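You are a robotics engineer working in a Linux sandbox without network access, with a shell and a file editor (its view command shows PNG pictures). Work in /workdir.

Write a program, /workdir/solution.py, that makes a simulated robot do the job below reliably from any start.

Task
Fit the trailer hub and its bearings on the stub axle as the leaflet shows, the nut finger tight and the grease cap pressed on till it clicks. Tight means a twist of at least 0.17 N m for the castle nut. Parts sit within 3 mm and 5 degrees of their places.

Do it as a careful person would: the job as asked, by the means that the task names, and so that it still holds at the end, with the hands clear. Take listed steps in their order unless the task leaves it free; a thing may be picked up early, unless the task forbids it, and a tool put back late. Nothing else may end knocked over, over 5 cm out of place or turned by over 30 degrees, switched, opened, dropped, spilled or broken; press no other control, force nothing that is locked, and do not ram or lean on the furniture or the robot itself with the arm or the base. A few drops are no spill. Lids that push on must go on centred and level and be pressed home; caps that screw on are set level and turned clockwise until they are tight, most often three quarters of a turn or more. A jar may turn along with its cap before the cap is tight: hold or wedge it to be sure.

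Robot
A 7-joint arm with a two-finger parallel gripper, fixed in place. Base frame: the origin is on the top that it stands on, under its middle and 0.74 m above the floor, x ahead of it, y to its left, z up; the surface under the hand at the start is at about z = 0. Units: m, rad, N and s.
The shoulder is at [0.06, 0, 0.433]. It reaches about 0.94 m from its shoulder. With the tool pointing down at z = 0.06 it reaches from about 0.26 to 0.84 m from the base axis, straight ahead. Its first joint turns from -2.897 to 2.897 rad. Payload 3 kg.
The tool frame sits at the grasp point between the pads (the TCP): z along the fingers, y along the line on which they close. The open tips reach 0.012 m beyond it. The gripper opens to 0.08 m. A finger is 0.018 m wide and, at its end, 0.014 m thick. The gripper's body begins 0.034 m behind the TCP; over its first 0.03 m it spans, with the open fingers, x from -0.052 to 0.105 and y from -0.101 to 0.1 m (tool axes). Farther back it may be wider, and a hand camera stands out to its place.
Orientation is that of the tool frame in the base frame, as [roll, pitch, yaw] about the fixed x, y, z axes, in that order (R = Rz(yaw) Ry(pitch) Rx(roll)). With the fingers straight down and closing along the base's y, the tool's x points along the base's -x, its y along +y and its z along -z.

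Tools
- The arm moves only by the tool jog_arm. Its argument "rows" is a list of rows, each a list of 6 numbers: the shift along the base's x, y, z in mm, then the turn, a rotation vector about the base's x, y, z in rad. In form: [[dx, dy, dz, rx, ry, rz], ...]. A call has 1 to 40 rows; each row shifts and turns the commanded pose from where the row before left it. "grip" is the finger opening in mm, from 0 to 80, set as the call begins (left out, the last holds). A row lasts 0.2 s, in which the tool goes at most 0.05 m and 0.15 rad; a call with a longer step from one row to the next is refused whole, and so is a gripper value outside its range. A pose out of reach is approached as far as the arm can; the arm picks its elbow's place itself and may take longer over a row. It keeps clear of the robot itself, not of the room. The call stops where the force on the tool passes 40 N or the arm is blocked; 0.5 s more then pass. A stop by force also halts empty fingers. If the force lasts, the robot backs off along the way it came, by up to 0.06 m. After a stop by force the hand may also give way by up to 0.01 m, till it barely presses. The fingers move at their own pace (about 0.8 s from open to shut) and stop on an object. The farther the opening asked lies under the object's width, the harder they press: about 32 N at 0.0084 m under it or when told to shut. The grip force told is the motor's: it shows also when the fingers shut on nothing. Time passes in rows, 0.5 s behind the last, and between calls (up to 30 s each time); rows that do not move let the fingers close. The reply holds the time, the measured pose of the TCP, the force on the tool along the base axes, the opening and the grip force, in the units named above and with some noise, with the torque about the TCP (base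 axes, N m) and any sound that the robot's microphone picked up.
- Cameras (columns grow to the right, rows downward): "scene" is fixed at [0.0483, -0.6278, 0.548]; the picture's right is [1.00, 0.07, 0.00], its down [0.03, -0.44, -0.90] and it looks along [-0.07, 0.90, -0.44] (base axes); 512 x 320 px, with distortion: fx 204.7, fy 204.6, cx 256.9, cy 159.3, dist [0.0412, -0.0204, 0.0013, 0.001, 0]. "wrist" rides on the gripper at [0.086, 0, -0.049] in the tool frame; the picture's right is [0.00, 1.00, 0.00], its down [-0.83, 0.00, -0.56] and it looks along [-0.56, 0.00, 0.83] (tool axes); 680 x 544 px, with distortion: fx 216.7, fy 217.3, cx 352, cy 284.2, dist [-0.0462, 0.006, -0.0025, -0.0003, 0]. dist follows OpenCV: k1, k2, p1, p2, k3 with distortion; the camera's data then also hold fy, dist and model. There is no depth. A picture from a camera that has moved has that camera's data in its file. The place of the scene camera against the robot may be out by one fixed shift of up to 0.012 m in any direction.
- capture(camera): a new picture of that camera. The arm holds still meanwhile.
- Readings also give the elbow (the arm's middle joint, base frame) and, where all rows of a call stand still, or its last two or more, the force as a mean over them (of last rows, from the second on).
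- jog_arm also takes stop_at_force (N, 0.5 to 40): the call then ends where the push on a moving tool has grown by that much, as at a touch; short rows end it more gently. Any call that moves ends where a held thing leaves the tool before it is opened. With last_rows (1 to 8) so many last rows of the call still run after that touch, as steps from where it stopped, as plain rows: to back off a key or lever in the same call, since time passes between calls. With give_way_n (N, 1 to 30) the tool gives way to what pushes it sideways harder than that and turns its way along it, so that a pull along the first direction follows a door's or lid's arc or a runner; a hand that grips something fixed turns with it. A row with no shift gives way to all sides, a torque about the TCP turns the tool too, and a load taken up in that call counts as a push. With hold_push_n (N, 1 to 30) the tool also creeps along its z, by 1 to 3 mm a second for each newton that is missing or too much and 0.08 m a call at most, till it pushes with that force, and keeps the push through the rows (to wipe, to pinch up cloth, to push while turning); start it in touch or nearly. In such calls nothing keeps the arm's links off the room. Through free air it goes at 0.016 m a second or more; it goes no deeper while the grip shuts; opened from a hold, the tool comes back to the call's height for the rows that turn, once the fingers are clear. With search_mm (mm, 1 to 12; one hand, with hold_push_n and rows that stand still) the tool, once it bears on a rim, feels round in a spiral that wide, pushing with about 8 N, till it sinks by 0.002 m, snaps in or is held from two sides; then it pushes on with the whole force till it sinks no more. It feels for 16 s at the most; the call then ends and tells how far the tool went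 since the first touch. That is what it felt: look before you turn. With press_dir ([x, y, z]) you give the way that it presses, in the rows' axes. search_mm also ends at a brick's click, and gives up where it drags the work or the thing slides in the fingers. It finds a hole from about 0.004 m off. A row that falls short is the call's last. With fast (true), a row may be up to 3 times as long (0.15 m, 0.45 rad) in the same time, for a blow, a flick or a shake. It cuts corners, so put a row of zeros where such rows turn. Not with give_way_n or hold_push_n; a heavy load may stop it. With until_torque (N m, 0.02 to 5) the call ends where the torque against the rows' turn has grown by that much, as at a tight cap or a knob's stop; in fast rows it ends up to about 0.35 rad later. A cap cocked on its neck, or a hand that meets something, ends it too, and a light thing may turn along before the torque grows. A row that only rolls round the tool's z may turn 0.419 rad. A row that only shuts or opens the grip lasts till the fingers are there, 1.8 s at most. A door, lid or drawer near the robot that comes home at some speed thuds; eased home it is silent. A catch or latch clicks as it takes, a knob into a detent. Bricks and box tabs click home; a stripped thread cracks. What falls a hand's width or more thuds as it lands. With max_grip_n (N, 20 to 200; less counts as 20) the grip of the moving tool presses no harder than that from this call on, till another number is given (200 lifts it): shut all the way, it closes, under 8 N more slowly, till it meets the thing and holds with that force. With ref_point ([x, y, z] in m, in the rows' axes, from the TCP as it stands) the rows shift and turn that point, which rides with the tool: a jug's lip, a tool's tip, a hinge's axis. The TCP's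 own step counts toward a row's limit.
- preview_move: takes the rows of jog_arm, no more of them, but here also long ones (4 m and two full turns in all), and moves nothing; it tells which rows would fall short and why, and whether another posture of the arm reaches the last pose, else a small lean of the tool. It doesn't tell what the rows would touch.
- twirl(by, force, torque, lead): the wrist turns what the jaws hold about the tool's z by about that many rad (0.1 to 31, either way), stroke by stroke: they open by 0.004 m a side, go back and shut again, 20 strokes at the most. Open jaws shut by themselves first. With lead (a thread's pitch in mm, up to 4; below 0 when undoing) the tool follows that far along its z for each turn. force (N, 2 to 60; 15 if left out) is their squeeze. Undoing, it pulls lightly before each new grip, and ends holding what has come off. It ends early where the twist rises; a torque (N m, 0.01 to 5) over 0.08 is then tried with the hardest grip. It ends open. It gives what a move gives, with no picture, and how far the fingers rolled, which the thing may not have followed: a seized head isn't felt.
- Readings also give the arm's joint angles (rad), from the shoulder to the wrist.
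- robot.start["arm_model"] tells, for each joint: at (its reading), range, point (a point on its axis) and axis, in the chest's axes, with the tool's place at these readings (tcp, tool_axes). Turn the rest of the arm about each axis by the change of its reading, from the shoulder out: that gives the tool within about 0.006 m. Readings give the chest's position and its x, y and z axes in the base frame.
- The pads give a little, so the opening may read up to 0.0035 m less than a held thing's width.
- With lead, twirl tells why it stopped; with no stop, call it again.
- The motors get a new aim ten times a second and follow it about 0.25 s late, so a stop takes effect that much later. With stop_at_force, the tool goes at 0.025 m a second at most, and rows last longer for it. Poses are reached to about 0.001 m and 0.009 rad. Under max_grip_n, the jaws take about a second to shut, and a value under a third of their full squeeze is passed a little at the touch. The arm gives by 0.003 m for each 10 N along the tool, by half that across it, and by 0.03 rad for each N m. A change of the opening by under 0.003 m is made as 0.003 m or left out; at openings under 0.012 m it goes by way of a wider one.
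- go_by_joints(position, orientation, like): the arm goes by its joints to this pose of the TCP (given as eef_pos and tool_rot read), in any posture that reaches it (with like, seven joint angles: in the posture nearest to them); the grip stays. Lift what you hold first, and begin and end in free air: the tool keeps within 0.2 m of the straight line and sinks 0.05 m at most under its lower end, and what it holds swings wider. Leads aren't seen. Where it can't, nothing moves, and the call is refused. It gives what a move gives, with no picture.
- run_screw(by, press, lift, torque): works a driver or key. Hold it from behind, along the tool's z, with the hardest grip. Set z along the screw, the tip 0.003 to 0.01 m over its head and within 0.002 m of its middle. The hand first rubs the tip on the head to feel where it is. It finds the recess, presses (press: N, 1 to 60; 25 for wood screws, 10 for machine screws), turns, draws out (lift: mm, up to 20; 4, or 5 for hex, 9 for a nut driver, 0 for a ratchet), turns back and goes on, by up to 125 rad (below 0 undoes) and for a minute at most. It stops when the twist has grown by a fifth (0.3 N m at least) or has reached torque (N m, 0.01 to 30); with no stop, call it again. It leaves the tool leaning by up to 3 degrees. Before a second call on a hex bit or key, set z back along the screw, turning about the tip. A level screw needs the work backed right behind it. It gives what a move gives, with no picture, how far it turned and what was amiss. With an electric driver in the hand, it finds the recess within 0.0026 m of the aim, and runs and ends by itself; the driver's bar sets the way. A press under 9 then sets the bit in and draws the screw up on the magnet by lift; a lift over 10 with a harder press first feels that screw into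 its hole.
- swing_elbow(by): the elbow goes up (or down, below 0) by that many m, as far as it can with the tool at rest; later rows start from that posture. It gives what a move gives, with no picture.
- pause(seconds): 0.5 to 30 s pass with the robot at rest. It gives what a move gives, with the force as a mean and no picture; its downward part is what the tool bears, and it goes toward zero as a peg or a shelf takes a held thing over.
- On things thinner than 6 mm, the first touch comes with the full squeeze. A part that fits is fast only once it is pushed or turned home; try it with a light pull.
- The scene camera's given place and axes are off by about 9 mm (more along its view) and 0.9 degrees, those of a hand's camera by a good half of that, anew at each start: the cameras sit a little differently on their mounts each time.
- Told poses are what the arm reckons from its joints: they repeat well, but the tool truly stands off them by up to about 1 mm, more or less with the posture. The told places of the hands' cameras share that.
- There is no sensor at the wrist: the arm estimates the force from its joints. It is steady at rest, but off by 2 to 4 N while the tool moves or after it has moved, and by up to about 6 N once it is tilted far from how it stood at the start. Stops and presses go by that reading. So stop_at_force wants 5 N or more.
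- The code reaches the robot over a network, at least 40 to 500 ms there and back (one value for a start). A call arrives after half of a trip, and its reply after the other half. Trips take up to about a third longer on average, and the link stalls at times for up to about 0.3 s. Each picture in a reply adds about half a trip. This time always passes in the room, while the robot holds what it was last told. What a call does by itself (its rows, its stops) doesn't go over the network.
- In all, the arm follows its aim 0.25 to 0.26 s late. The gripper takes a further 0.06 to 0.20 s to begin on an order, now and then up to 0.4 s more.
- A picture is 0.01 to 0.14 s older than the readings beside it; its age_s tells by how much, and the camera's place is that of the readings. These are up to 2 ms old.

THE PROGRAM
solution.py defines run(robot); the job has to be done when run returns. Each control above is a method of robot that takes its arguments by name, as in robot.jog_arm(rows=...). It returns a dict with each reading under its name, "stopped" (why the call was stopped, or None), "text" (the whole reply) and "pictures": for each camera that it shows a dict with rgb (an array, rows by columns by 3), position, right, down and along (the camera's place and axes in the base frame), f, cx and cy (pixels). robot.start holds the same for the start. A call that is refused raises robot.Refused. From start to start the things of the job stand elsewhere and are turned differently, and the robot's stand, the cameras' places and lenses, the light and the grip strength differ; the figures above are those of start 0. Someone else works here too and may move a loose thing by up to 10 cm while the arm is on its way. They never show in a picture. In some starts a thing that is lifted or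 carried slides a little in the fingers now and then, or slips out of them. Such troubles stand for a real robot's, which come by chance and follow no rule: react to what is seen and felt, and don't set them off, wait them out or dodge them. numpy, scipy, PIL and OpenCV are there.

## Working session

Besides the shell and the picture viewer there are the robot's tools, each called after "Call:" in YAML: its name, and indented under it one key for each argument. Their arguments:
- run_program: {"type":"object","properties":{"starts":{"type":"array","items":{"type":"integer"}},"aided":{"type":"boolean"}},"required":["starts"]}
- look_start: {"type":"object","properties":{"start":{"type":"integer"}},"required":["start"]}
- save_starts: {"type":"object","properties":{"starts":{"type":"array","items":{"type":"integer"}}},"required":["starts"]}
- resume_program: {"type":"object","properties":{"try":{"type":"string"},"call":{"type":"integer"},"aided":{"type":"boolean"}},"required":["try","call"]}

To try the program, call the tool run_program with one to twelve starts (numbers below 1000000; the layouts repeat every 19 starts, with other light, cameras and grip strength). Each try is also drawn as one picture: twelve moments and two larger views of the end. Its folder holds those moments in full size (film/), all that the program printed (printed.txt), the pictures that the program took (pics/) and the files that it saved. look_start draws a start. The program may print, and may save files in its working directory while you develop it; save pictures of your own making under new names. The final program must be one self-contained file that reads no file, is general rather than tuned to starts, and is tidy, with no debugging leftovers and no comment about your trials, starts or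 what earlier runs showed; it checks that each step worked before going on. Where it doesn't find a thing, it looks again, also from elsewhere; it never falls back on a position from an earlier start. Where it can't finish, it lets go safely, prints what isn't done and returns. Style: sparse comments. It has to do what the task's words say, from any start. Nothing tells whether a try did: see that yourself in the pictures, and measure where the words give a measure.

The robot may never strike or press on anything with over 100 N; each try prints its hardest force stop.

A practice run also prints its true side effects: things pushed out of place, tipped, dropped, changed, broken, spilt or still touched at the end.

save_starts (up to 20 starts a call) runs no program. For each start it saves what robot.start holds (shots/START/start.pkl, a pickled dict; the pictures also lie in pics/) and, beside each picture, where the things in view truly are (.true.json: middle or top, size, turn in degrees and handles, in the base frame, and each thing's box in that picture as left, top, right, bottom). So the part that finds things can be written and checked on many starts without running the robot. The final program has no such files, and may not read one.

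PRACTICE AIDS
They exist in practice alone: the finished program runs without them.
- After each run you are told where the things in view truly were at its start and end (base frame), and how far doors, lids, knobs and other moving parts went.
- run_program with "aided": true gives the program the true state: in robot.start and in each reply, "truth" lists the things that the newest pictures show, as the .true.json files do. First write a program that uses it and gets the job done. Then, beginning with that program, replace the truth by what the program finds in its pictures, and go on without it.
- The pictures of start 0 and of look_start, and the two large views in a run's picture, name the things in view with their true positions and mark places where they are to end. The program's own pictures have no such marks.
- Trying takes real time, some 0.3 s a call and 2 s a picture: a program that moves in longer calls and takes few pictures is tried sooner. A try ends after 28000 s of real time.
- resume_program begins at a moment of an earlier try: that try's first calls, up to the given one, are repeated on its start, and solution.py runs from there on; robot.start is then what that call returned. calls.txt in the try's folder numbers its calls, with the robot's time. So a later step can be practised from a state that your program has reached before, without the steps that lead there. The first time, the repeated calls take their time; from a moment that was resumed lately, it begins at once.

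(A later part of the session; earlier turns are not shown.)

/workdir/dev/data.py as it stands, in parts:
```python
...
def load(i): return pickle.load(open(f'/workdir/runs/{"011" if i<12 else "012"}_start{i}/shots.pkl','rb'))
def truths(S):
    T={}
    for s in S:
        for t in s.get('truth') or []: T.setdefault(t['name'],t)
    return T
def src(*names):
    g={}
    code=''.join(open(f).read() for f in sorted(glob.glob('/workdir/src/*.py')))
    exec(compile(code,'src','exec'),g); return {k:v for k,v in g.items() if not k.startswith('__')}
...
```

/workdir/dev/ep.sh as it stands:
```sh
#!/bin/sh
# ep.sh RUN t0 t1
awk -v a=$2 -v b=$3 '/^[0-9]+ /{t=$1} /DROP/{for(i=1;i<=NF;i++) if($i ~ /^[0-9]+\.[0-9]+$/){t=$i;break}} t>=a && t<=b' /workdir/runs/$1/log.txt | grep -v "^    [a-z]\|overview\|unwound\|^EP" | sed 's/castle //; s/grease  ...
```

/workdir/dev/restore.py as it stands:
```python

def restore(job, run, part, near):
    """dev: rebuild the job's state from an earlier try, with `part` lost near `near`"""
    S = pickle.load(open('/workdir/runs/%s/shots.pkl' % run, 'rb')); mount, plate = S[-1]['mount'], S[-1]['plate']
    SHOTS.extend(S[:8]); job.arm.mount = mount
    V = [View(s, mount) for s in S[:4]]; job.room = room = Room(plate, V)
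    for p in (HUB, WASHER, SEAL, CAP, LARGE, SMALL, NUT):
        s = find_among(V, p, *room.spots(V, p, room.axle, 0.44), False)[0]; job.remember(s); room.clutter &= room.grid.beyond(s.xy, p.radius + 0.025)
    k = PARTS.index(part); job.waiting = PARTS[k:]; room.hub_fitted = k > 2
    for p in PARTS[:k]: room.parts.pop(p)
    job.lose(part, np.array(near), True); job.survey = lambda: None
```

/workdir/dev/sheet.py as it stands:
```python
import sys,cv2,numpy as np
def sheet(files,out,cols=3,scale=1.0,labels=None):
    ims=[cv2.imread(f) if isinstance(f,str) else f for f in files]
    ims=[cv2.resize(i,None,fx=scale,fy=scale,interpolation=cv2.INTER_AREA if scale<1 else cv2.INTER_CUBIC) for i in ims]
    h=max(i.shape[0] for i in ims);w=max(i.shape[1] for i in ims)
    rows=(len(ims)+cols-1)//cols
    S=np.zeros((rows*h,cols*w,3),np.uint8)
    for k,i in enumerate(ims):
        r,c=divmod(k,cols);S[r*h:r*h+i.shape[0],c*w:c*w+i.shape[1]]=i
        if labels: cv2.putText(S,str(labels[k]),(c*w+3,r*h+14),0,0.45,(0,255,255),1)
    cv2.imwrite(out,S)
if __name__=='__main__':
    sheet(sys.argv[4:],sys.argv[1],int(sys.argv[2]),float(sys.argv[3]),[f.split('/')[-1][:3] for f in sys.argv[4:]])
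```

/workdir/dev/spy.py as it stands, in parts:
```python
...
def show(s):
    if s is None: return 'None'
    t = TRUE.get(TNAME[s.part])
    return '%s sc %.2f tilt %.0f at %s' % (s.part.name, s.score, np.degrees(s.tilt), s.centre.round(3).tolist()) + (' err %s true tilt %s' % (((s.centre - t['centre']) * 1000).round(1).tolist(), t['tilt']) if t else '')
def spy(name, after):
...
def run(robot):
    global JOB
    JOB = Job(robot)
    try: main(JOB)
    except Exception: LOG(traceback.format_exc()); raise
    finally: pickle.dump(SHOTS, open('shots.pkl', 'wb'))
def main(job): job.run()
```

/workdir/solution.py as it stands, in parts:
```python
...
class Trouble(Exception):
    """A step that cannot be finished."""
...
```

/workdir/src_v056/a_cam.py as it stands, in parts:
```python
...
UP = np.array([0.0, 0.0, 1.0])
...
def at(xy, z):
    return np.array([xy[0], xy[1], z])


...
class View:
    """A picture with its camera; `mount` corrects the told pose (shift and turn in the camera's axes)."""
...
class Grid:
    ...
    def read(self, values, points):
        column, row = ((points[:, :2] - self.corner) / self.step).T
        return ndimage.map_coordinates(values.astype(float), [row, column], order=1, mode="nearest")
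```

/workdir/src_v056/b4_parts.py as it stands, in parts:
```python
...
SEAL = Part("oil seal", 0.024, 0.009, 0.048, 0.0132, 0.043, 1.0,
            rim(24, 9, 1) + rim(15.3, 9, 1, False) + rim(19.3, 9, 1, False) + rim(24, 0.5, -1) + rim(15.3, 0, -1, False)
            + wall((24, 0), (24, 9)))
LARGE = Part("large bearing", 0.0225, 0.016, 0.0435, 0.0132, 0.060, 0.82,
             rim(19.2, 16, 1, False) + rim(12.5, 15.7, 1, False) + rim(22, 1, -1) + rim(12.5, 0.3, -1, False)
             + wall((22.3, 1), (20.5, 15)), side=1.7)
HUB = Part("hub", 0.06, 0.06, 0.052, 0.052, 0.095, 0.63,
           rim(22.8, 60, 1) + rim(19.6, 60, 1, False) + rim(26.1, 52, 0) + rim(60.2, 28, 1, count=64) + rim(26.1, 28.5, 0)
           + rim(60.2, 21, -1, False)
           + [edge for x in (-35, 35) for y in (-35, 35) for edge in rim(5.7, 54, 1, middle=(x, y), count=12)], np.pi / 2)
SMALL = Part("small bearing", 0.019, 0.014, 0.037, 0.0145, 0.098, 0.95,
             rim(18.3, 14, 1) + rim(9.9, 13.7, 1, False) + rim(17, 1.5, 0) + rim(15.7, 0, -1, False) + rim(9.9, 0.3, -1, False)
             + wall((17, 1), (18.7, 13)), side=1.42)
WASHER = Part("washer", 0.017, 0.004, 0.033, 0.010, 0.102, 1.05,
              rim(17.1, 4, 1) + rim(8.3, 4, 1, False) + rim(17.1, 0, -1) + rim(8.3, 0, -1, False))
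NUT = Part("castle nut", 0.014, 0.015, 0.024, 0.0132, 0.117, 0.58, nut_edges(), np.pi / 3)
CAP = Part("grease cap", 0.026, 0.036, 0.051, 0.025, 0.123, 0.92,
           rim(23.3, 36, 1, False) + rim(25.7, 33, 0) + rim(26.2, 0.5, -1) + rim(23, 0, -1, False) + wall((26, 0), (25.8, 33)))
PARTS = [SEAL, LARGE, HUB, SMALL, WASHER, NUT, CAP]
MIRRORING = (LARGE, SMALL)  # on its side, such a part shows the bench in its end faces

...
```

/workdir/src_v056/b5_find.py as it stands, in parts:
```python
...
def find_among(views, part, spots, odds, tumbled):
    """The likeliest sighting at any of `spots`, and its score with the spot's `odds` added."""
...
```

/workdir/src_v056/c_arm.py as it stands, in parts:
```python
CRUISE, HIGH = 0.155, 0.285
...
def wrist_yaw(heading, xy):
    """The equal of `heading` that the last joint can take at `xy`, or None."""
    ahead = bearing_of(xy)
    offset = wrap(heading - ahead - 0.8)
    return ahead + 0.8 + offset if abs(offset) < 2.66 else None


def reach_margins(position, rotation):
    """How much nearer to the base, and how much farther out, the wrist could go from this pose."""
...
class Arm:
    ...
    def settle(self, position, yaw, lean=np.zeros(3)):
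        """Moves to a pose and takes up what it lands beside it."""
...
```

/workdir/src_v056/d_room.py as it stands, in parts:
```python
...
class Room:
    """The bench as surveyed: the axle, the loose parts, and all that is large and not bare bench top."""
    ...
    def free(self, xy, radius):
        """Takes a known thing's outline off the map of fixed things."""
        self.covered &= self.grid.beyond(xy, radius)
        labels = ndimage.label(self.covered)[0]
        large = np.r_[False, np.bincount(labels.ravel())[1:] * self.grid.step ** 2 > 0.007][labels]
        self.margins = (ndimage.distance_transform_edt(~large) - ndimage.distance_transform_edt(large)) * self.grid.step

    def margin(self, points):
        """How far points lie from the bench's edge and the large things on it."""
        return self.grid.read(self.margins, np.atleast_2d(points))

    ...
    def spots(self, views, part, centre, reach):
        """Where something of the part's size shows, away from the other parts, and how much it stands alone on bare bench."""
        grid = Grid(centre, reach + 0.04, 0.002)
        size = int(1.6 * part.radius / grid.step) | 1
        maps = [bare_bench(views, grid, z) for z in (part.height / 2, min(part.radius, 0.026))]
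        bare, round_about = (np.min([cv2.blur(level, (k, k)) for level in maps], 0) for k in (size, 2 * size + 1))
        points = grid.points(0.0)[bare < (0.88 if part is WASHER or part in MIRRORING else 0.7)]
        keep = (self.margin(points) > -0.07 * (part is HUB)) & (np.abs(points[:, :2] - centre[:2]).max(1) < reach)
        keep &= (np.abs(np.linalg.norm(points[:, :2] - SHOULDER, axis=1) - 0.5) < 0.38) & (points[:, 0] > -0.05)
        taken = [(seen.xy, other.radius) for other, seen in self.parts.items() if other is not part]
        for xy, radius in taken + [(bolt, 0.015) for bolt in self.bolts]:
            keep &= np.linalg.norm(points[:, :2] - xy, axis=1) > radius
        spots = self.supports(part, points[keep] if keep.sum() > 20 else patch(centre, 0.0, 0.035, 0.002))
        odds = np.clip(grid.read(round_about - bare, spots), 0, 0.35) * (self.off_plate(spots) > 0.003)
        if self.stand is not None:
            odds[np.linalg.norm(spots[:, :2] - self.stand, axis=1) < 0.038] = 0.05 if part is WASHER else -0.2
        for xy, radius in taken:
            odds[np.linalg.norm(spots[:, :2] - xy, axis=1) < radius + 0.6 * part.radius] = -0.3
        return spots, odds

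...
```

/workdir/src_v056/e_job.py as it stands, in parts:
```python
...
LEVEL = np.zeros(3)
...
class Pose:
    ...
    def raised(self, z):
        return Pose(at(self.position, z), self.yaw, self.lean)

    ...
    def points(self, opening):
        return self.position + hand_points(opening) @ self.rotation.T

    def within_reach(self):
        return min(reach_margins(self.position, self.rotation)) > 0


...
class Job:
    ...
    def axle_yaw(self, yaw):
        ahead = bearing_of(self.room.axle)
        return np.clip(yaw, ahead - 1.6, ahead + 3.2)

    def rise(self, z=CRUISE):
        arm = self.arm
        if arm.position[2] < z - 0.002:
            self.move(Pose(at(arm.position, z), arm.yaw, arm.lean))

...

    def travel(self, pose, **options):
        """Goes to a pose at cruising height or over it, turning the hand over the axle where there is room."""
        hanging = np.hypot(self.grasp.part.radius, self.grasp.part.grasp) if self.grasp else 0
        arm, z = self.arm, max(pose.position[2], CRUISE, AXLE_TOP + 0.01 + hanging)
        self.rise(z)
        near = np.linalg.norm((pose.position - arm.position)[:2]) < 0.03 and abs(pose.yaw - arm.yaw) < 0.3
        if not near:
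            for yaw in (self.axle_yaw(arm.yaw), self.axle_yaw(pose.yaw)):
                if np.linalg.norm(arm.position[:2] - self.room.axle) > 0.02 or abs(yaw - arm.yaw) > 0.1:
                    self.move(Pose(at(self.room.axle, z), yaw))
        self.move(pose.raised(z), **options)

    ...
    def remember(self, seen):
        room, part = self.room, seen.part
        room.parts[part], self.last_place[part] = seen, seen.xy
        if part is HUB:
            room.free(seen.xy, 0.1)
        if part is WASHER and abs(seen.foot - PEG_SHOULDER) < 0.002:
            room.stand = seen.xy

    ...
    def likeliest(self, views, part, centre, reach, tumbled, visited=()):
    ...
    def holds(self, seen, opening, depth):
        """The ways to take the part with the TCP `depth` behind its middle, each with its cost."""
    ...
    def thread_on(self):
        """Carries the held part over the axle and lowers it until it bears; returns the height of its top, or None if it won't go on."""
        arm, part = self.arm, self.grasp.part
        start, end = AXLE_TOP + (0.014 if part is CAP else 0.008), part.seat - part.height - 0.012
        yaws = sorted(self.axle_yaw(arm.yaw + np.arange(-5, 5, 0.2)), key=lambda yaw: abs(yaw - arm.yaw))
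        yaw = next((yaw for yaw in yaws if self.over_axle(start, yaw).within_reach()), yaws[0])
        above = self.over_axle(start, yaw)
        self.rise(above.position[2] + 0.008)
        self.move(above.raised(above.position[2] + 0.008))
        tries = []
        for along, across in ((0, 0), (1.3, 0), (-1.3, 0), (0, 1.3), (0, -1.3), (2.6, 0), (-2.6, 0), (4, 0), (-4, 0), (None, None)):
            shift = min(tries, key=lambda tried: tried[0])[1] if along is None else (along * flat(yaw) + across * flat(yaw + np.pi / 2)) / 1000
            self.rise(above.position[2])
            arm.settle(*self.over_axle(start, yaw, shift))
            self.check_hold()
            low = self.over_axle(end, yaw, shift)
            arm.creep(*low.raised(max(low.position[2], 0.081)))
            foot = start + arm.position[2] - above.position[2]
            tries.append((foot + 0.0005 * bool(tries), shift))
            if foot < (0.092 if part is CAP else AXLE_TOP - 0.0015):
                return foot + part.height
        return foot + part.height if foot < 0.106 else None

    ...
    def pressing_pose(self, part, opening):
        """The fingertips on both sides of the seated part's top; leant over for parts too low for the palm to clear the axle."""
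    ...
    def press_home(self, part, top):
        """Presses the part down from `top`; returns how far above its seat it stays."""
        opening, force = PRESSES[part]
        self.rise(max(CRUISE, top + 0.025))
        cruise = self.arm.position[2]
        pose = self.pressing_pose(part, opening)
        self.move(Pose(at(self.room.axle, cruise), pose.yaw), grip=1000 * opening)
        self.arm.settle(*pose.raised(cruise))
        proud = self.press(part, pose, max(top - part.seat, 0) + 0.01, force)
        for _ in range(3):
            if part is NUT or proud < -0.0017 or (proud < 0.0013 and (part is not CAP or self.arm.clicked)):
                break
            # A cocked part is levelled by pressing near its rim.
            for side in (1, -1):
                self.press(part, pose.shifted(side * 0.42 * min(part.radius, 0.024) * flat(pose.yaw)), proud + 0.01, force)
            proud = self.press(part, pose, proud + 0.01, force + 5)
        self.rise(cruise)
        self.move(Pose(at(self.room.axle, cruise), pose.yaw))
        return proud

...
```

```bash
cd /workdir && cat > dev/t_reach.py <<'E'
import sys,time; sys.path.insert(0,'/workdir/dev')
from data import *
globals().update(src())
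class A: yaw=1.5
class J(Job):
    def __init__(s): s.last_place={}; s.false_leads=[]; s.failed_holds=[]; s.arm=A()
for r,tt in (('057_start146',1179),('057_start150',1765)):
    S=pickle.load(open(f'/workdir/runs/{r}/shots.pkl','rb')); mount,plate=S[-1]['mount'],S[-1]['plate']
    V=[View(s,mount) for s in S[:4]]; job=J(); job.room=room=Room(plate,V)
    for part in (HUB, WASHER, SEAL, CAP, LARGE, SMALL, NUT):
        s,m=find_among(V,part,*room.spots(V,part,room.axle,0.44),False); job.remember(s)
    for o in PARTS[:6]: room.parts.pop(o)
    room.hub_fitted=True
    ss=[s for s in S if s['t']<=tt+0.6][-4:]; V=[View(s,mount) for s in ss]; t=truths(ss)['castle nut'] if 'castle nut' in truths(ss) else None
    job.last_place[NUT]=t['centre'][:2]
    seen,m=job.likeliest(V,NUT,t['centre'],0.06,True); print(r,seen.centre,np.degrees(seen.tilt),seen.score, seen.rotation[:,2], 'margin',room.margin(seen.centre))
    opts=sorted(job.holds(seen,NUT.width+0.014,NUT.grasp-NUT.height/2),key=lambda o:o[0]); print(len(opts))
    for c,p,g in opts[:30:3]: print('  %.1f yaw %.2f lean %s pitch %.0f gap %.3f'%(c,p.yaw,p.lean.round(2),np.degrees(g.pitch),g.gap),np.round(reach_margins(p.position,p.rotation),3),np.round(reach_margins(at(p.position,CRUISE),p.rotation),3))
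E
python dev/t_reach.py; grep -n "preview" runs/057_start146/calls.txt | tail -3 | cut -c1-300;  grep -c "preview" runs/057_start146/calls.txt; tail -5 runs/057_start146/calls.txt | cut -c1-200
```

```text
057_start146 [0.251   0.81175 0.0075 ] 0.0 1.1687535063518262 [0. 0. 1.] margin [0.14991792]
0
057_start150 [0.20425 0.057   0.0121 ] 89.99999999999999 0.8614008288348821 [-6.92824172e-01  7.21106557e-01  2.22044605e-16] margin [0.10478318]
0
791:791 1750.4 s preview_move
794:794 1754.1 s preview_move
804:804 1776.0 s preview_move
69
810 1795.0 s jog_arm
811 1797.6 s jog_arm
812 1798.9 s jog_arm
813 1800.5 s jog_arm
814 1801.5 s jog_arm
```

```bash
cd /workdir && cat > dev/t_path.py <<'E'
import sys,time; sys.path.insert(0,'/workdir/dev')
from data import *
globals().update(src())
r='057_start147'
S=pickle.load(open(f'/workdir/runs/{r}/shots.pkl','rb')); mount,plate=S[-1]['mount'],S[-1]['plate']
V=[View(s,mount) for s in S[:4]]; room=Room(plate,V)
for part in (HUB,):
    s,m=find_among(V,part,*room.spots(V,part,room.axle,0.44),False); room.free(s.xy,0.1)
last=None
for s in S:
    t=truths([s]).get('hub leaflet')
    if t is not None:
        c=np.round(t['centre'],3).tolist()
        if c!=last: print(s['t'],s['tag'],s['p'].round(3),{k:v for k,v in t.items()}); last=c
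xs=np.arange(0,0.8,0.001); X,Y=np.meshgrid(xs,xs)
M=room.margin(np.stack([X.ravel(),Y.ravel(),0*X.ravel()],1)).reshape(X.shape)
img=np.dstack([(M<0)*120+60]*3).astype(np.uint8)
for xy in ((0.235,0.349),(0.558,0.53),(0.569,0.547)): cv2.circle(img,(int(xy[0]*1000),int(xy[1]*1000)),4,(0,0,255),-1)
cv2.imwrite('/workdir/dev/o.png',img[::-1])
E
python dev/t_path.py; awk '$2>1130 && $2<1300' runs/057_start147/calls.txt | wc -l;  awk '$2>1130 && $2<1160' runs/057_start147/calls.txt
```

```text
5.0 views_round [0.265 0.412 0.285] {'name': 'hub leaflet', 'centre': [0.503, 0.232, 0.133], 'size': [0.42, 0.193, 0.265], 'yaw': -83.0, 'tilt': 0, 'foot_top_z': [0.0, 0.265]}
1191.7 pick [0.558 0.529 0.155] {'name': 'hub leaflet', 'centre': [0.576, 0.269, 0.133], 'size': [0.42, 0.193, 0.265], 'yaw': -102.0, 'tilt': 0, 'foot_top_z': [0.0, 0.265]}
1224.9 views_round [0.284 0.377 0.156] {'name': 'hub leaflet', 'centre': [0.552, 0.234, 0.133], 'size': [0.42, 0.193, 0.265], 'yaw': -100.0, 'tilt': 0, 'foot_top_z': [0.0, 0.265]}
1260.3 pick [0.568 0.543 0.155] {'name': 'hub leaflet', 'centre': [0.556, 0.234, 0.133], 'size': [0.42, 0.193, 0.265], 'yaw': -101.0, 'tilt': 0, 'foot_top_z': [0.0, 0.265]}
1274.4 pick [0.57  0.546 0.045] {'name': 'hub leaflet', 'centre': [0.548, 0.224, 0.133], 'size': [0.42, 0.193, 0.265], 'yaw': -100.0, 'tilt': 0, 'foot_top_z': [0.0, 0.265]}
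66
514 1130.1 s jog_arm
515 1132.0 s jog_arm
516 1132.1 s preview_move
517 1133.8 s jog_arm
518 1135.3 s jog_arm
519 1136.5 s jog_arm
520 1139.4 s jog_arm
521 1141.1 s jog_arm
522 1143.9 s jog_arm
523 1145.0 s jog_arm
524 1145.2 s capture
525 1148.5 s jog_arm
526 1148.7 s capture
527 1152.0 s jog_arm
528 1152.2 s capture
529 1155.5 s jog_arm
530 1155.7 s capture
```

View /workdir/dev/o.png

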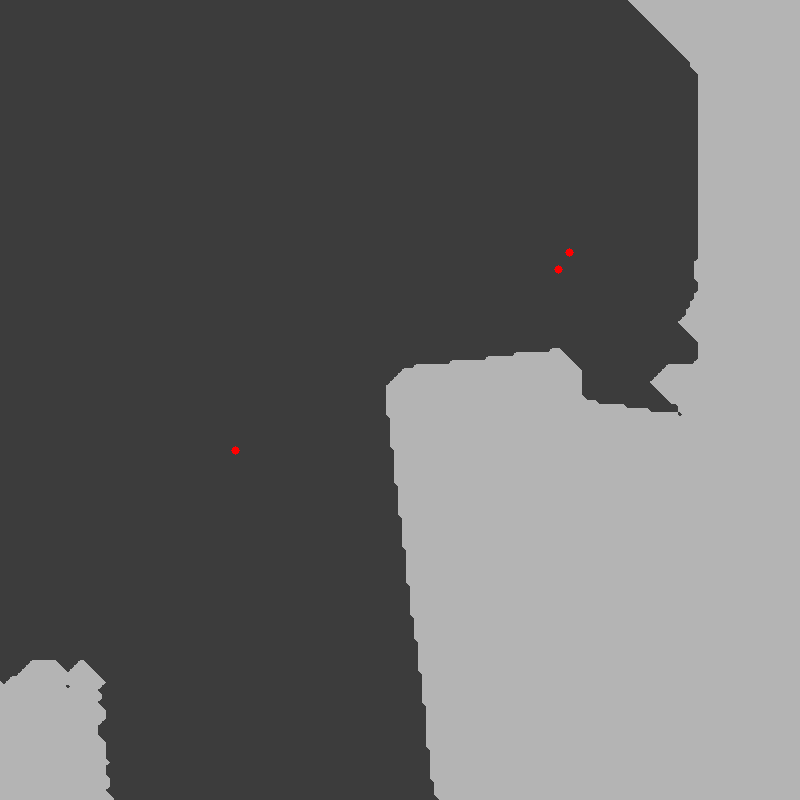

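```bash
cd /workdir && python - <<'E'
import re
p='src/e_job.py'; s=open(p).read()
s=s.replace('''    def travel(self, pose, **options):
''','''    def cruise(self, pose, **options):
        """A move across the bench, bent round the large things on it."""
        arm = self.arm
        start, end = np.r_[arm.position, arm.yaw, arm.lean], np.r_[tuple(pose)]

        def along(share, bend):
            state = start + share * (end - start)
            return Pose(state[:3] + bend * min(share, 1 - share) * np.cross(UP, end[:3] - start[:3]), state[3], state[4:])

        def cost(bend):
            margins = [self.room.margin(along(share, bend).points(0.05)).min() for share in np.linspace(0, 1, 11)]
            return 0.05 * abs(bend) - min(0.0, *margins) + (bend and not along(0.5, bend).within_reach())

        best = min((0, 0.3, -0.3, 0.6, -0.6, 0.9, -0.9), key=cost)
        if best:
            self.move(along(0.5, best))
        self.move(pose, **options)

    def travel(self, pose, **options):
''')
s=s.replace('''                    self.move(Pose(at(self.room.axle, z), yaw))
        self.move(pose.raised(z), **options)''','''                    self.cruise(Pose(at(self.room.axle, z), yaw))
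        self.cruise(pose.raised(z), **options)''')
s=s.replace('''        self.move(above.raised(above.position[2] + 0.008))''','''        self.cruise(above.raised(above.position[2] + 0.008))''')
s=s.replace('''        cruise = self.arm.position[2]
        pose = self.pressing_pose(part, opening)
        self.move(Pose(at(self.room.axle, cruise), pose.yaw), grip=1000 * opening)
        self.arm.settle(*pose.raised(cruise))''','''        height = self.arm.position[2]
        pose = self.pressing_pose(part, opening)
        self.move(Pose(at(self.room.axle, height), pose.yaw), grip=1000 * opening)
        self.arm.settle(*pose.raised(height))''')
s=s.replace('''        self.rise(cruise)
        self.move(Pose(at(self.room.axle, cruise), pose.yaw))''','''        self.rise(height)
        self.move(Pose(at(self.room.axle, height), pose.yaw))''')
open(p,'w').write(s)
E
cat > dev/t_bend.py <<'E'
import sys,time,glob; sys.path.insert(0,'/workdir/dev')
from data import *
globals().update(src())
class A: pass
class J(Job):
    def __init__(s): s.arm=A(); s.moves=[]; s.last_place={}
    def move(s,pose,**o): s.moves.append(pose)
for r in sys.argv[1:]:
    S=pickle.load(open(f'{r}/shots.pkl','rb')); mount,plate=S[-1]['mount'],S[-1]['plate']
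    V=[View(s,mount) for s in S[:4]]; job=J(); job.room=room=Room(plate,V)
    s,m=find_among(V,HUB,*room.spots(V,HUB,room.axle,0.44),False); job.remember(s)
    out=[]; n=0; seen=set(); t0=time.time()
    for s in S[8:]:
        if s['p'][2]<0.14 or s['p'][2]>0.2 or s['tag']!='pick': continue
        R=np.array([s['right'],s['down'],s['along']]); yaw=np.arctan2(-R[0][0],R[0][1])
        yaw=wrist_yaw(yaw,s['p'])
        if yaw is None: continue
        job.arm.position,job.arm.yaw,job.arm.lean=at(room.axle,CRUISE),job.axle_yaw(yaw),LEVEL
        job.moves=[]; job.cruise(Pose(s['p'],yaw)); n+=1
        if len(job.moves)>1: out.append((round(s['t']),s['part'][:6],s['p'][:2].round(2).tolist(),job.moves[0].position[:2].round(2).tolist()))
    print(r[5:],n,'axle',room.axle.round(2),out,'%.1fs'%(time.time()-t0),flush=True)
E
python dev/t_bend.py runs/057_start* runs/046_start*
```

```text
057_start143 28 axle [0.45 0.19] [(1861, 'grease', [0.46, -0.07], [0.42, 0.06])] 0.8s
057_start144 28 axle [0.24 0.35] [] 0.7s
057_start145 34 axle [0.52 0.19] [] 0.8s
057_start146 24 axle [0.18 0.5 ] [] 0.6s
057_start147 23 axle [0.24 0.35] [(202, 'large ', [0.42, 0.55], [0.3, 0.48]), (1192, 'castle', [0.56, 0.53], [0.34, 0.54]), (1260, 'castle', [0.57, 0.54], [0.34, 0.55])] 0.6s
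057_start148 27 axle [ 0.3  -0.23] [] 0.7s
057_start149 33 axle [0.45 0.12] [] 0.9s
057_start150 22 axle [0.52 0.19] [] 0.6s
046_start127 8 axle [0.18 0.5 ] [] 0.2s
046_start128 9 axle [0.24 0.35] [(176, 'large ', [0.42, 0.55], [0.3, 0.48])] 0.2s
046_start129 7 axle [ 0.3  -0.24] [] 0.2s
046_start130 9 axle [0.45 0.12] [] 0.2s
046_start131 7 axle [0.52 0.19] [] 0.2s
046_start132 8 axle [ 0.45 -0.23] [] 0.2s
046_start133 9 axle [0.45 0.12] [] 0.3s
046_start134 8 axle [0.52 0.19] [] 0.2s
046_start135 7 axle [0.52 0.26] [] 0.2s
046_start136 8 axle [ 0.35 -0.19] [] 0.2s
046_start137 7 axle [ 0.35 -0.18] [] 0.2s
046_start138 8 axle [0.41 0.08] [] 0.2s
```

```bash
cd /workdir && python - <<'E'
p='src/b4_parts.py'; s=open(p).read()
s=s.replace("MIRRORING = (LARGE, SMALL)","MIRRORING = (LARGE, SMALL, WASHER)")
open(p,'w').write(s)
p='src/d_room.py'; s=open(p).read()
s=s.replace("0.88 if part is WASHER or part in MIRRORING else 0.7","0.88 if part in MIRRORING else 0.7")
open(p,'w').write(s)
E
grep -l "washer.*tilt" runs/0[3-5]*/log.txt | while read f; do grep -H "likeliest.*washer" $f | head -3; done | sed 's/likeliest merit/M/; s/runs.//; s/.log.txt//; s/ true tilt/ tt/' | cut -c1-130 | head -70
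```

```text
031_start68:521 M 1.39 washer sc 1.07 tilt 0 at [0.289, 0.617, 0.002] err [-0.9, 1.0, 0.0] tt 0
031_start68:572 M 1.42 washer sc 1.08 tilt 0 at [0.316, 0.622, 0.002] err [0.0, 0.7, 0.0] tt 0
032_start80:371 M 1.35 washer sc 1.02 tilt 0 at [0.56, -0.293, 0.002] err [1.1, 0.3, 0.0] tt 180
036_start90:410 M 1.33 washer sc 1.04 tilt 0 at [0.302, 0.547, 0.018] err [2.4, 0.0, 0.0] tt 0
036_start90:458 M 1.25 washer sc 0.99 tilt 12 at [0.308, 0.584, 0.006] err [2.0, -0.5, -0.4] tt 12
036_start92:396 M 1.35 washer sc 1.05 tilt 0 at [0.636, 0.21, 0.018] err [-0.0, -1.0, 0.0] tt 0
036_start93:402 M 1.36 washer sc 1.03 tilt 0 at [0.668, 0.304, 0.002] err [1.2, -0.2, 0.0] tt 0
037_start100:443 M 0.73 washer sc 0.73 tilt 0 at [0.454, 0.106, 0.065] err [0.3, 0.3, -1.0] tt 0
037_start100:474 M 0.80 washer sc 0.80 tilt 0 at [0.454, 0.106, 0.065] err [-0.3, 0.5, -1.0] tt 0
037_start100:518 M 0.72 washer sc 0.72 tilt 0 at [0.454, 0.106, 0.065] err [0.5, 0.2, -1.0] tt 0
037_start97:408 M 0.38 washer sc 0.40 tilt 89 at [0.569, 0.217, 0.033] err [-6.2, -39.6, 6.1] tt 90
037_start97:434 M 0.66 washer sc 0.41 tilt 12 at [0.708, 0.348, 0.006] err [132.5, 91.4, -21.4] tt 90
037_start97:475 M 0.61 washer sc 0.38 tilt 0 at [0.703, 0.354, 0.018] err [128.0, 96.9, -9.0] tt 90
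041_start104:341 M 0.82 washer sc 0.55 tilt 11 at [0.297, 0.554, 0.021] err [1.0, 0.0, 2.3] tt 45
041_start104:386 M 0.75 washer sc 0.59 tilt 9 at [0.301, 0.56, 0.021] err [0.7, 1.5, 1.7] tt 43
041_start104:412 M 0.33 washer sc 0.58 tilt 18 at [0.301, 0.559, 0.023] err [0.7, 0.7, 4.3] tt 43
042_start115:401 M 1.40 washer sc 1.07 tilt 0 at [0.69, 0.219, 0.002] err [-0.2, 0.5, 0.0] tt 180
042_start115:460 M 1.42 washer sc 1.07 tilt 0 at [0.694, 0.213, 0.002] err [-0.5, 0.3, 0.0] tt 180
042_start115:524 M 1.40 washer sc 1.06 tilt 0 at [0.686, 0.215, 0.002] err [-0.0, 0.3, 0.0] tt 180
042_start116:331 M 1.38 washer sc 1.06 tilt 0 at [0.759, 0.395, 0.002] err [1.7, -0.9, 0.0] tt 180
042_start116:376 M 1.41 washer sc 1.06 tilt 0 at [0.762, 0.396, 0.002]
042_start116:426 M 1.42 washer sc 1.07 tilt 0 at [0.761, 0.399, 0.002] err [1.0, -1.0, 0.0] tt 180
042_start117:650 M 1.29 washer sc 0.98 tilt 0 at [0.649, -0.312, 0.002] err [-0.0, 0.1, 0.0] tt 0
042_start117:706 M 1.37 washer sc 1.02 tilt 0 at [0.642, -0.314, 0.002] err [0.0, 0.0, 0.0] tt 0
042_start117:750 M 1.38 washer sc 1.03 tilt 0 at [0.634, -0.31, 0.002] err [0.5, -0.2, 0.0] tt 0
042_start118:389 M 1.27 washer sc 0.93 tilt 0 at [0.505, -0.243, 0.002] err [0.7, -0.2, 0.0] tt 0
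042_start118:476 M 1.31 washer sc 0.96 tilt 0 at [0.505, -0.243, 0.002] err [0.7, -0.1, 0.0] tt 0
042_start118:577 M 1.30 washer sc 0.95 tilt 0 at [0.505, -0.243, 0.002] err [0.9, -0.1, 0.0] tt 0
042_start119:372 M 0.41 washer sc 0.36 tilt 9 at [0.595, 0.175, 0.011] err [642.6, -1739.6, 733.9] tt 90
042_start119:410 M 0.29 washer sc 0.25 tilt 90 at [0.617, 0.192, 0.03] err [664.8, -1722.9, 752.8] tt 90
042_start119:456 M 0.29 washer sc 0.39 tilt 16 at [0.601, 0.177, 0.023] err [648.8, -1738.4, 745.6] tt 90
042_start120:409 M 1.08 washer sc 0.96 tilt 0 at [0.453, 0.441, 0.002] err [0.7, 0.6, 0.0] tt 180
042_start120:475 M 1.41 washer sc 1.07 tilt 0 at [0.448, 0.425, 0.002] err [0.5, 1.0, 0.0] tt 180
042_start120:536 M 1.41 washer sc 1.06 tilt 0 at [0.443, 0.436, 0.002]
044_start121:769 M 1.32 washer sc 1.00 tilt 0 at [0.338, 0.231, 0.002] err [0.5, -0.8, 0.0] tt 0
044_start121:828 M 1.43 washer sc 1.08 tilt 0 at [0.336, 0.239, 0.002] err [0.3, 0.1, 0.0] tt 0
044_start122:785 M 0.80 washer sc 0.90 tilt 42 at [0.675, 0.238, 0.019] err [-1.3, 0.9, 0.1] tt 43
044_start122:862 M 1.36 washer sc 1.05 tilt 0 at [0.658, 0.116, 0.002]
044_start122:920 M 1.41 washer sc 1.08 tilt 0 at [0.672, 0.143, 0.002] err [0.1, 0.3, 0.0] tt 0
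044_start123:1294 M 1.06 washer sc 1.02 tilt 11 at [0.264, 0.549, 0.005] err [-0.2, -0.7, 0.2] tt 12
044_start123:1358 M 1.38 washer sc 1.03 tilt 0 at [0.245, 0.552, 0.002] err [0.4, -1.2, 0.0] tt 0
044_start124:1012 M 0.97 washer sc 0.94 tilt 14 at [0.657, 0.256, 0.006] err [0.6, -1.5, -0.0] tt 165
044_start124:1082 M 1.35 washer sc 1.00 tilt 3 at [0.668, 0.25, 0.003] err [0.0, -1.8, 0.8] tt 0
044_start125:671 M 1.35 washer sc 1.01 tilt 3 at [0.306, 0.505, 0.003] err [0.0, -0.4, 0.8] tt 0
044_start125:728 M 1.26 washer sc 0.92 tilt 0 at [0.301, 0.505, 0.002] err [-0.9, -0.5, 0.0] tt 180
044_start126:806 M 0.98 washer sc 0.93 tilt 0 at [0.706, 0.28, 0.018] err [-0.6, -0.2, 0.0] tt 0
044_start126:870 M 0.47 washer sc 0.42 tilt 0 at [0.702, 0.28, 0.015] err [50.6, 218.8, 12.8] tt 180
044_start126:914 M 1.28 washer sc 1.02 tilt 0 at [0.651, 0.06, 0.002] err [-0.0, -0.6, 0.0] tt 180
057_start143:938 M 0.47 washer sc 0.42 tilt 0 at [0.632, 0.285, 0.015] err [1208.9, -980.2, 737.8] tt 90
057_start143:984 M 0.28 washer sc 0.33 tilt 90 at [0.548, -0.26, 0.017] err [1124.8, -1525.2, 740.1] tt 90
057_start143:1033 M -0.47 washer sc 0.07 tilt 90 at [0.59, -0.316, 0.017] err [1167.1, -1581.0, 740.1] tt 90
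057_start144:767 M 1.35 washer sc 1.05 tilt 0 at [0.247, 0.66, 0.002] err [0.2, 1.2, 0.0] tt 0
057_start144:815 M 1.44 washer sc 1.10 tilt 0 at [0.262, 0.657, 0.002] err [0.5, 0.4, 0.0] tt 0
057_start145:1165 M 0.47 washer sc 0.42 tilt 10 at [0.707, 0.276, 0.011] err [-68.9, 107.6, -5.7] tt 90
057_start145:1215 M 0.62 washer sc 0.50 tilt 90 at [0.775, 0.168, 0.017] err [-0.5, -0.5, 0.1] tt 90
057_start145:1263 M 0.44 washer sc 0.53 tilt 90 at [0.777, 0.168, 0.017] err [1.0, -0.2, 0.1] tt 90
057_start146:896 M 1.37 washer sc 1.05 tilt 0 at [0.201, 0.663, 0.002] err [0.4, 0.9, 0.0] tt 0
057_start146:947 M 1.41 washer sc 1.06 tilt 0 at [0.196, 0.662, 0.002] err [-0.0, 0.5, 0.0] tt 180
057_start147:752 M 1.01 washer sc 0.98 tilt 13 at [0.3, 0.58, 0.006] err [0.5, -0.6, -0.2] tt 13
057_start147:828 M 1.28 washer sc 0.93 tilt 0 at [0.298, 0.595, 0.002] err [0.6, -0.4, 0.0] tt 0
057_start148:716 M 1.32 washer sc 1.00 tilt 0 at [0.456, -0.243, 0.002] err [-0.6, 0.4, 0.0] tt 0
057_start148:760 M 1.36 washer sc 1.01 tilt 0 at [0.46, -0.246, 0.002] err [0.0, 0.0, 0.0] tt 0
057_start149:986 M 1.31 washer sc 1.01 tilt 0 at [0.716, 0.289, 0.002] err [0.5, 0.3, 0.0] tt 0
057_start149:1040 M 1.36 washer sc 1.01 tilt 0 at [0.718, 0.289, 0.002] err [1.0, -0.2, 0.0] tt 0
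057_start150:825 M 1.29 washer sc 0.98 tilt 0 at [0.608, 0.229, 0.002] err [0.3, -0.1, 0.0] tt 0
057_start150:905 M 0.40 washer sc 0.57 tilt 63 at [0.52, 0.229, 0.079] err [-1.3, 0.3, 0.1] tt 120
057_start150:933 M 0.37 washer sc 0.41 tilt 10 at [0.71, 0.279, 0.011] err [188.9, 50.3, -67.8] tt 120
```

```bash
cd /workdir && (timeout 560 python dev/t_hunt2.py 057_start145:1150:1450 057_start145:1590:1700 > /tmp/h1.txt 2>&1 &  timeout 560 python dev/t_hunt2.py 041_start104:330:700 044_start122:770:790 044_start126:860:920 057_start150:890:940 > /tmp/h2.txt 2>&1; wait); cat /tmp/h1.txt /tmp/h2.txt | cut -c1-130; sh dev/ep.sh 057_start145 1150 1270 > /dev/null; awk '$2>1140 && $2<1152' runs/057_start145/calls.txt
```

```text
057_start145
   1152.8 washe low 0.82/0.75 tilt 90 ([1.0, -1.0, 0.0], 90) 26s
   1200.2 washe high 0.78/0.89 tilt 90 ([-1.0, -0.0, 0.0], 90) 42s
   1250.1 washe low 0.83/0.72 tilt 90 ([1.0, 0.0, 0.0], 90) 21s
   1278.8 washe high 0.49/0.53 tilt 90 ([-64.0, 141.0, 0.0], 90) 41s
   1332.2 washe low 0.74/0.72 tilt 90 ([1.0, -2.0, 0.0], 90) 24s
   1377.5 washe high 0.59/0.53 tilt 90 ([-1.0, -1.0, 0.0], 90) 44s
   1430.4 washe low 0.87/0.84 tilt 90 ([0.0, -1.0, 0.0], 90) 21s
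057_start145
   1593.8 washe low 0.87/0.83 tilt 90 ([0.0, -1.0, 0.0], 90) 25s
   1634.9 washe high 0.82/0.78 tilt 90 ([1.0, -0.0, 0.0], 90) 39s
041_start104
   331.1 washe low 0.84/0.74 tilt 44 ([2.0, -1.0, 1.0], 45) 29s
   376.1 washe low 0.85/0.75 tilt 48 ([1.0, -1.0, -2.0], 43) 26s
   400.9 washe high 0.76/0.66 tilt 46 ([0.0, -1.0, -2.0], 43) 36s
   442.0 washe low 0.87/0.76 tilt 48 ([1.0, -1.0, -2.0], 43) 28s
   486.1 washe low 0.97/0.86 tilt 39 ([1.0, -1.0, -2.0], 35) 28s
   511.5 washe high 0.93/0.82 tilt 38 ([1.0, -0.0, -2.0], 35) 43s
   551.1 washe low 0.77/0.67 tilt 24 ([1.0, -0.0, 1.0], 35) 27s
   578.0 washe high 0.99/0.88 tilt 27 ([1.0, -1.0, 2.0], 35) 39s
   621.5 washe low 0.38/0.27 tilt 90 ([-88.0, -255.0, 63.0], 35) 12s
   665.6 washe low 1.04/0.94 tilt 16 ([1.0, -1.0, -1.0], 16) 27s
   690.0 washe high 1.04/1.09 tilt 15 ([1.0, -1.0, 2.0], 16) 38s
044_start122
   774.9 washe low 0.90/0.80 tilt 42 ([-1.0, 1.0, 0.0], 43) 23s
044_start126
   860.1 washe low 0.44/0.49 tilt 0 ([51.0, 219.0, 13.0], 180) 29s
   902.1 washe high 1.02/1.28 tilt 0 ([-0.0, -1.0, 0.0], 180) 27s
057_start150
   894.0 washe low 0.44/0.41 tilt 90 ([38.0, -94.0, -53.0], 120) 11s
   920.0 washe high 0.73/0.56 tilt 61 ([-2.0, 2.0, -0.0], 120) 32s
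437 1140.7 s jog_arm
438 1142.9 s jog_arm
439 1143.3 s preview_move
440 1145.5 s jog_arm
441 1147.6 s jog_arm
442 1149.1 s jog_arm
443 1151.5 s jog_arm
```

```bash
cd /workdir && cat > dev/r145.py <<'E'

def main(job):
    restore(job, '057_start145', WASHER, (0.705, 0.28))
    job.waiting = [WASHER]
    pick = job.pick; count = [0]
    def limited(part):
        count[0] += 1
        if count[0] > 4: raise Trouble('test limit')
        pick(part)
    job.pick = limited
    job.run()
E
sed "s/057_start145/057_start147/; s/WASHER/NUT/g; s/(0.705, 0.28)/(0.417, 0.629)/; s/    job.run()/    job.fit = lambda part: [job.bring(part) for _ in range(3) if job.grasp is None]\n    job.run()/" dev/r145.py > dev/r147.py; cat dev/r147.py; cat src/*.py dev/spy.py dev/restore.py dev/r145.py > solution.py; tail -25 dev/spy.py
```

```text
def main(job):
    restore(job, '057_start147', NUT, (0.417, 0.629))
    job.waiting = [NUT]
    pick = job.pick; count = [0]
    def limited(part):
        count[0] += 1
        if count[0] > 4: raise Trouble('test limit')
        pick(part)
    job.pick = limited
    job.fit = lambda part: [job.bring(part) for _ in range(3) if job.grasp is None]
    job.run()
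spy('press_home', lambda j, r, part, top: '%s proud %.1f' % (part.name, r * 1000))
spy('press', lambda j, r, *a: '%.1f' % (r * 1000) if r > 0.0013 else None)
spy('fit', lambda j, r, part: 'min seal force %.1f' % min(GF[:-1]) if part is SEAL else None)
spy('sweep', lambda j, r, xy: '%s %s' % (j.arm.position.round(3), np.round(j.arm.reply['joint angles'], 1)))
spy('overview', lambda j, r, a: str(np.round(j.arm.reply['joint angles'], 1)))
_un = Arm.unwind
def un(self, b):
    q = self.reply['joint angles']; _un(self, b)
    if q != self.reply['joint angles']: LOG('  unwound', np.round(q, 1), np.round(self.reply['joint angles'], 1))
Arm.unwind = un
spy('likeliest', lambda j, r, *a: 'merit %.2f %s' % (r[1], show(r[0])))
_creep = Arm.creep
def creep(self, *a, **k):
    import sys
    r = _creep(self, *a, **k); who = sys._getframe(1).f_code.co_name
    if (who in ('pick', 'approach', 'lay_down') and not r) or who == 'thread_on' and self.position[2] > 0.1: LOG('   creep', who, r, ((self.position - a[0]) * 1000).round(1), round(self.position[2], 4), self.reply['wrist_force'])
    return r
Arm.creep = creep
def run(robot):
    global JOB
    JOB = Job(robot)
    try: main(JOB)
    except Exception: LOG(traceback.format_exc()); raise
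    finally: pickle.dump(SHOTS, open('shots.pkl', 'wb'))
def main(job): job.run()
```

Call:
resume_program:
  try: "057_start145"
  call: 442
  aided: true

```text
start 145: the program ran to its end; ended at 1995 s after 221 calls; force stops 0; side effects: none; picture: runs/058_start145/film.png
truly, at the start (base frame, m): hub oil seal middle [0.689, 0.19, 0.005], turned -42.0 degrees; large taper bearing middle [0.615, 0.094, 0.008], turned 54.0 degrees; trailer hub middle [0.393, 0.308, 0.03], turned -51.0 degrees; small taper bearing middle [0.575, 0.342, 0.007], turned -76.0 degrees; thrust washer middle [0.706, 0.281, 0.018], turned -135.0 degrees; castle nut middle [0.557, 0.056, 0.008], turned -145.0 degrees; grease cap middle [0.427, 0.08, 0.018], turned 109.0 degrees
truly, at the end (base frame, m): trailer hub middle [0.52, 0.187, 0.065], turned -51.0 degrees; small taper bearing middle [0.52, 0.187, 0.091], turned 96.0 degrees; thrust washer middle [0.776, 0.166, 0.016], turned -108.0 degrees; castle nut middle [0.557, 0.056, 0.008], turned -145.0 degrees; grease cap middle [0.427, 0.08, 0.018], turned 109.0 degrees; hub leaflet middle [0.71, -0.055, 0.133], turned -134.0 degrees
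Stopped: test limit. Not fitted: washer.
```

```bash
cd /workdir; sh dev/ep.sh 058_start145 0 3000 | head -70; cat runs/058_start145/printed.txt | tail -5
```

```text
  short 1176.0 [0.542 0.197 0.156]
1204 sweep [0.705 0.28  0.155]
1204 M 0.63 washer sc 0.76 tilt 90 at [0.776, 0.167, 0.017] err [0.2, -1.0, 0.1] tt 90
1252 M 0.64 washer sc 0.83 tilt 90 at [0.775, 0.167, 0.017] err [-0.5, -0.7, 0.1] tt 90
1300 sweep [0.648 0.177 0.155]
1300 M 0.79 washer sc 0.88 tilt 90 at [0.776, 0.167, 0.017] err [0.5, -0.7, 0.1] tt 90
1300 G gap -0.012 yaw 2.59 pitch 0.70 lean 0.87 open 14 depth 8
1313 G gap -0.012 yaw 2.57 pitch 0.70 lean 0.87 open 14 depth 8
1343 confirm washer sc 0.78 tilt 90 at [0.776, 0.167, 0.017] err [-0.0, -1.2, 0.1] tt 90
   creep pick False [-0.   0.3  9.7] 0.0319 [-1.0, 0.9, 1.9]
1358 pick FAILED washer
1390 sweep [0.648 0.177 0.155]
1390 M 0.79 washer sc 0.88 tilt 90 at [0.776, 0.166, 0.017] err [-0.3, -0.5, 1.1] tt 90
1437 M 0.54 washer sc 0.81 tilt 90 at [0.775, 0.166, 0.017] err [-1.3, 0.3, 1.1] tt 90
1485 sweep [0.647 0.177 0.155]
1485 M 0.78 washer sc 0.86 tilt 90 at [0.776, 0.166, 0.017] err [0.2, -0.5, 1.1] tt 90
1485 G gap -0.019 yaw -0.61 pitch -1.13 lean 0.44 open 14 depth 8
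1498 G gap -0.021 yaw -0.59 pitch -1.13 lean 0.44 open 14 depth 8
1528 confirm washer sc 0.94 tilt 90 at [0.776, 0.166, 0.017] err [-0.0, 0.0, 1.1] tt 90
   creep pick False [ 0.5  0.3 14.3] 0.0387 [-0.9, 0.5, 0.6]
1540 pick FAILED washer
1563 sweep [0.648 0.176 0.155] [ 0.3  0.6 -0.1  2.   0.1  0.6 -3. ]
1563 M 0.69 washer sc 0.77 tilt 90 at [0.776, 0.165, 0.017] err [-0.3, -0.7, 1.1] tt 90
1608 M 0.51 washer sc 0.77 tilt 90 at [0.775, 0.166, 0.017] err [-1.3, 0.0, 1.1] tt 90
1656 sweep [0.647 0.176 0.155]
1656 M 0.68 washer sc 0.77 tilt 90 at [0.776, 0.166, 0.017] err [-0.0, 0.0, 1.1] tt 90
1688 M 0.53 washer sc 0.54 tilt 90 at [0.712, 0.309, 0.017] err [-63.5, 142.5, 1.1] tt 90
1738 sweep [0.713 0.309 0.156]
1738 M 0.43 washer sc 0.43 tilt 0 at [0.706, 0.28, 0.015] err [-70.0, 113.5, -1.2] tt 90
1738 G gap -0.012 yaw 2.55 pitch 0.70 lean 0.87 open 14 depth 8
1776 G gap -0.013 yaw 2.57 pitch 0.70 lean 0.87 open 14 depth 8
1805 confirm washer sc 0.72 tilt 90 at [0.776, 0.165, 0.017] err [-0.3, -1.0, 1.1] tt 90
   creep pick False [-0.4  0.7  6.5] 0.0287 [-1.8, 1.4, 2.0]
1821 pick FAILED washer
1853 sweep [0.648 0.175 0.155]
1853 M 0.71 washer sc 0.79 tilt 90 at [0.776, 0.166, 0.017] err [-0.0, -0.2, 1.1] tt 90
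1902 M 0.67 washer sc 0.80 tilt 90 at [0.774, 0.166, 0.017] err [-1.8, 0.0, 1.1] tt 90
1950 sweep [0.647 0.175 0.156]
1950 M 0.77 washer sc 0.84 tilt 90 at [0.776, 0.166, 0.017] err [0.2, 0.0, 1.1] tt 90
1950 G gap -0.013 yaw 2.57 pitch 0.70 lean 0.87 open 14 depth 8
1969 G gap -0.015 yaw 2.58 pitch 0.44 lean 0.85 open 14 depth 8
  ! 1986.2 the arm was blocked (forearm on something outside); the commanded pose is now the measured  [0.772 0.
   creep approach False [ 1.7  1.8 51.1] 0.115 [-0.5, 1.7, 0.6]
1986 confirm washer sc 0.52 tilt 71 at [0.776, 0.166, 0.017] err [-0.3, -0.5, 0.8] tt 90
  ! 1992.2 the arm was blocked [0.771 0.168 0.114] 0.0462
   creep pick False [ 1.3  0.6 92. ] 0.1141 [0.1, 0.5, -0.4]
1992 pick FAILED washer
Stopped: test limit. Not fitted: washer.
```

View /workdir/runs/058_start145/film.png

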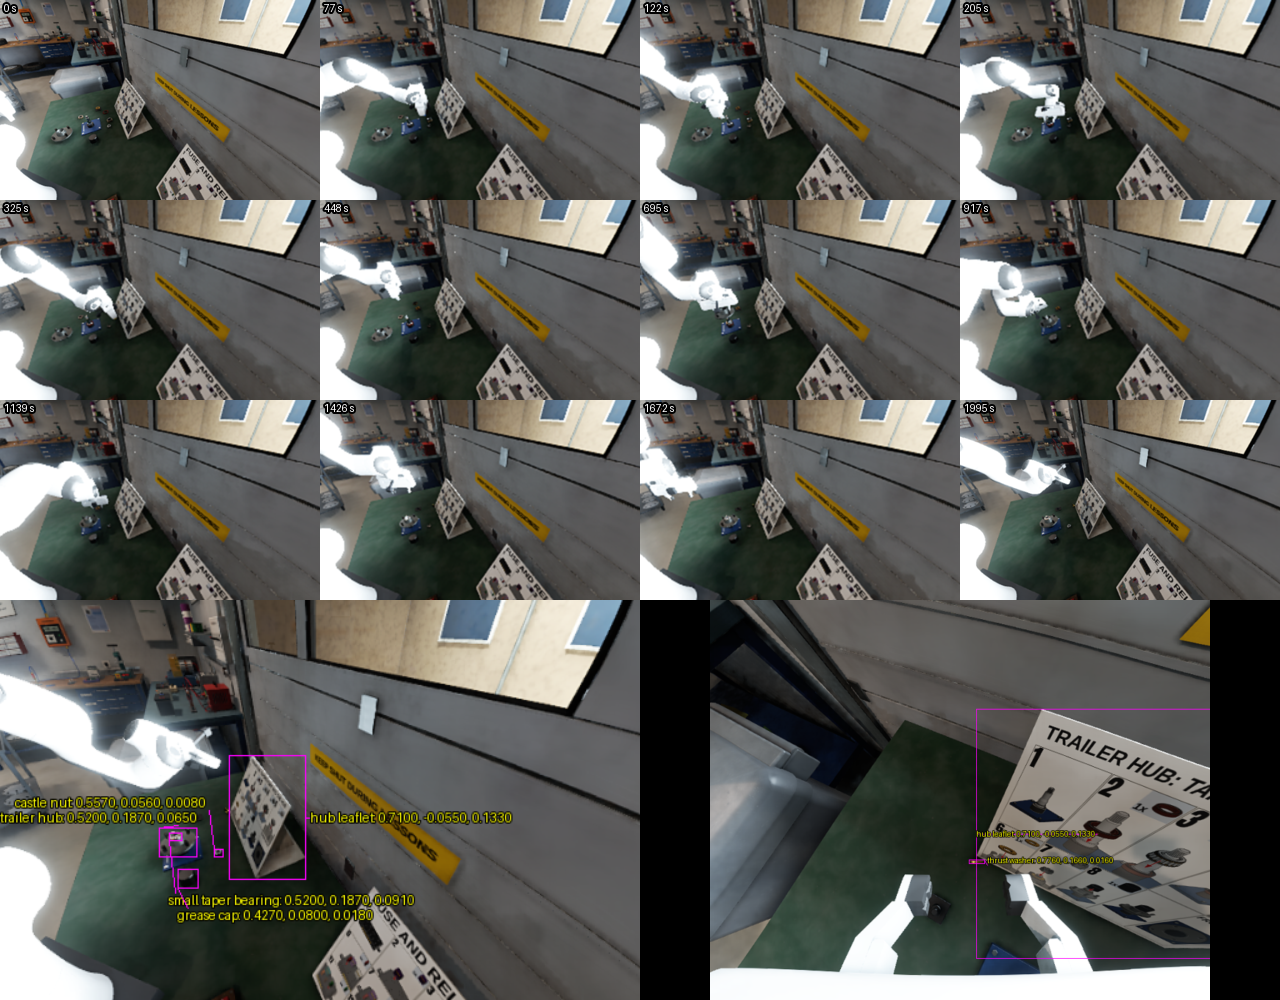

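```bash
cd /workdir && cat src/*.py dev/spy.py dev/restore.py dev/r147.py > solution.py
```

```text
(no output)
```

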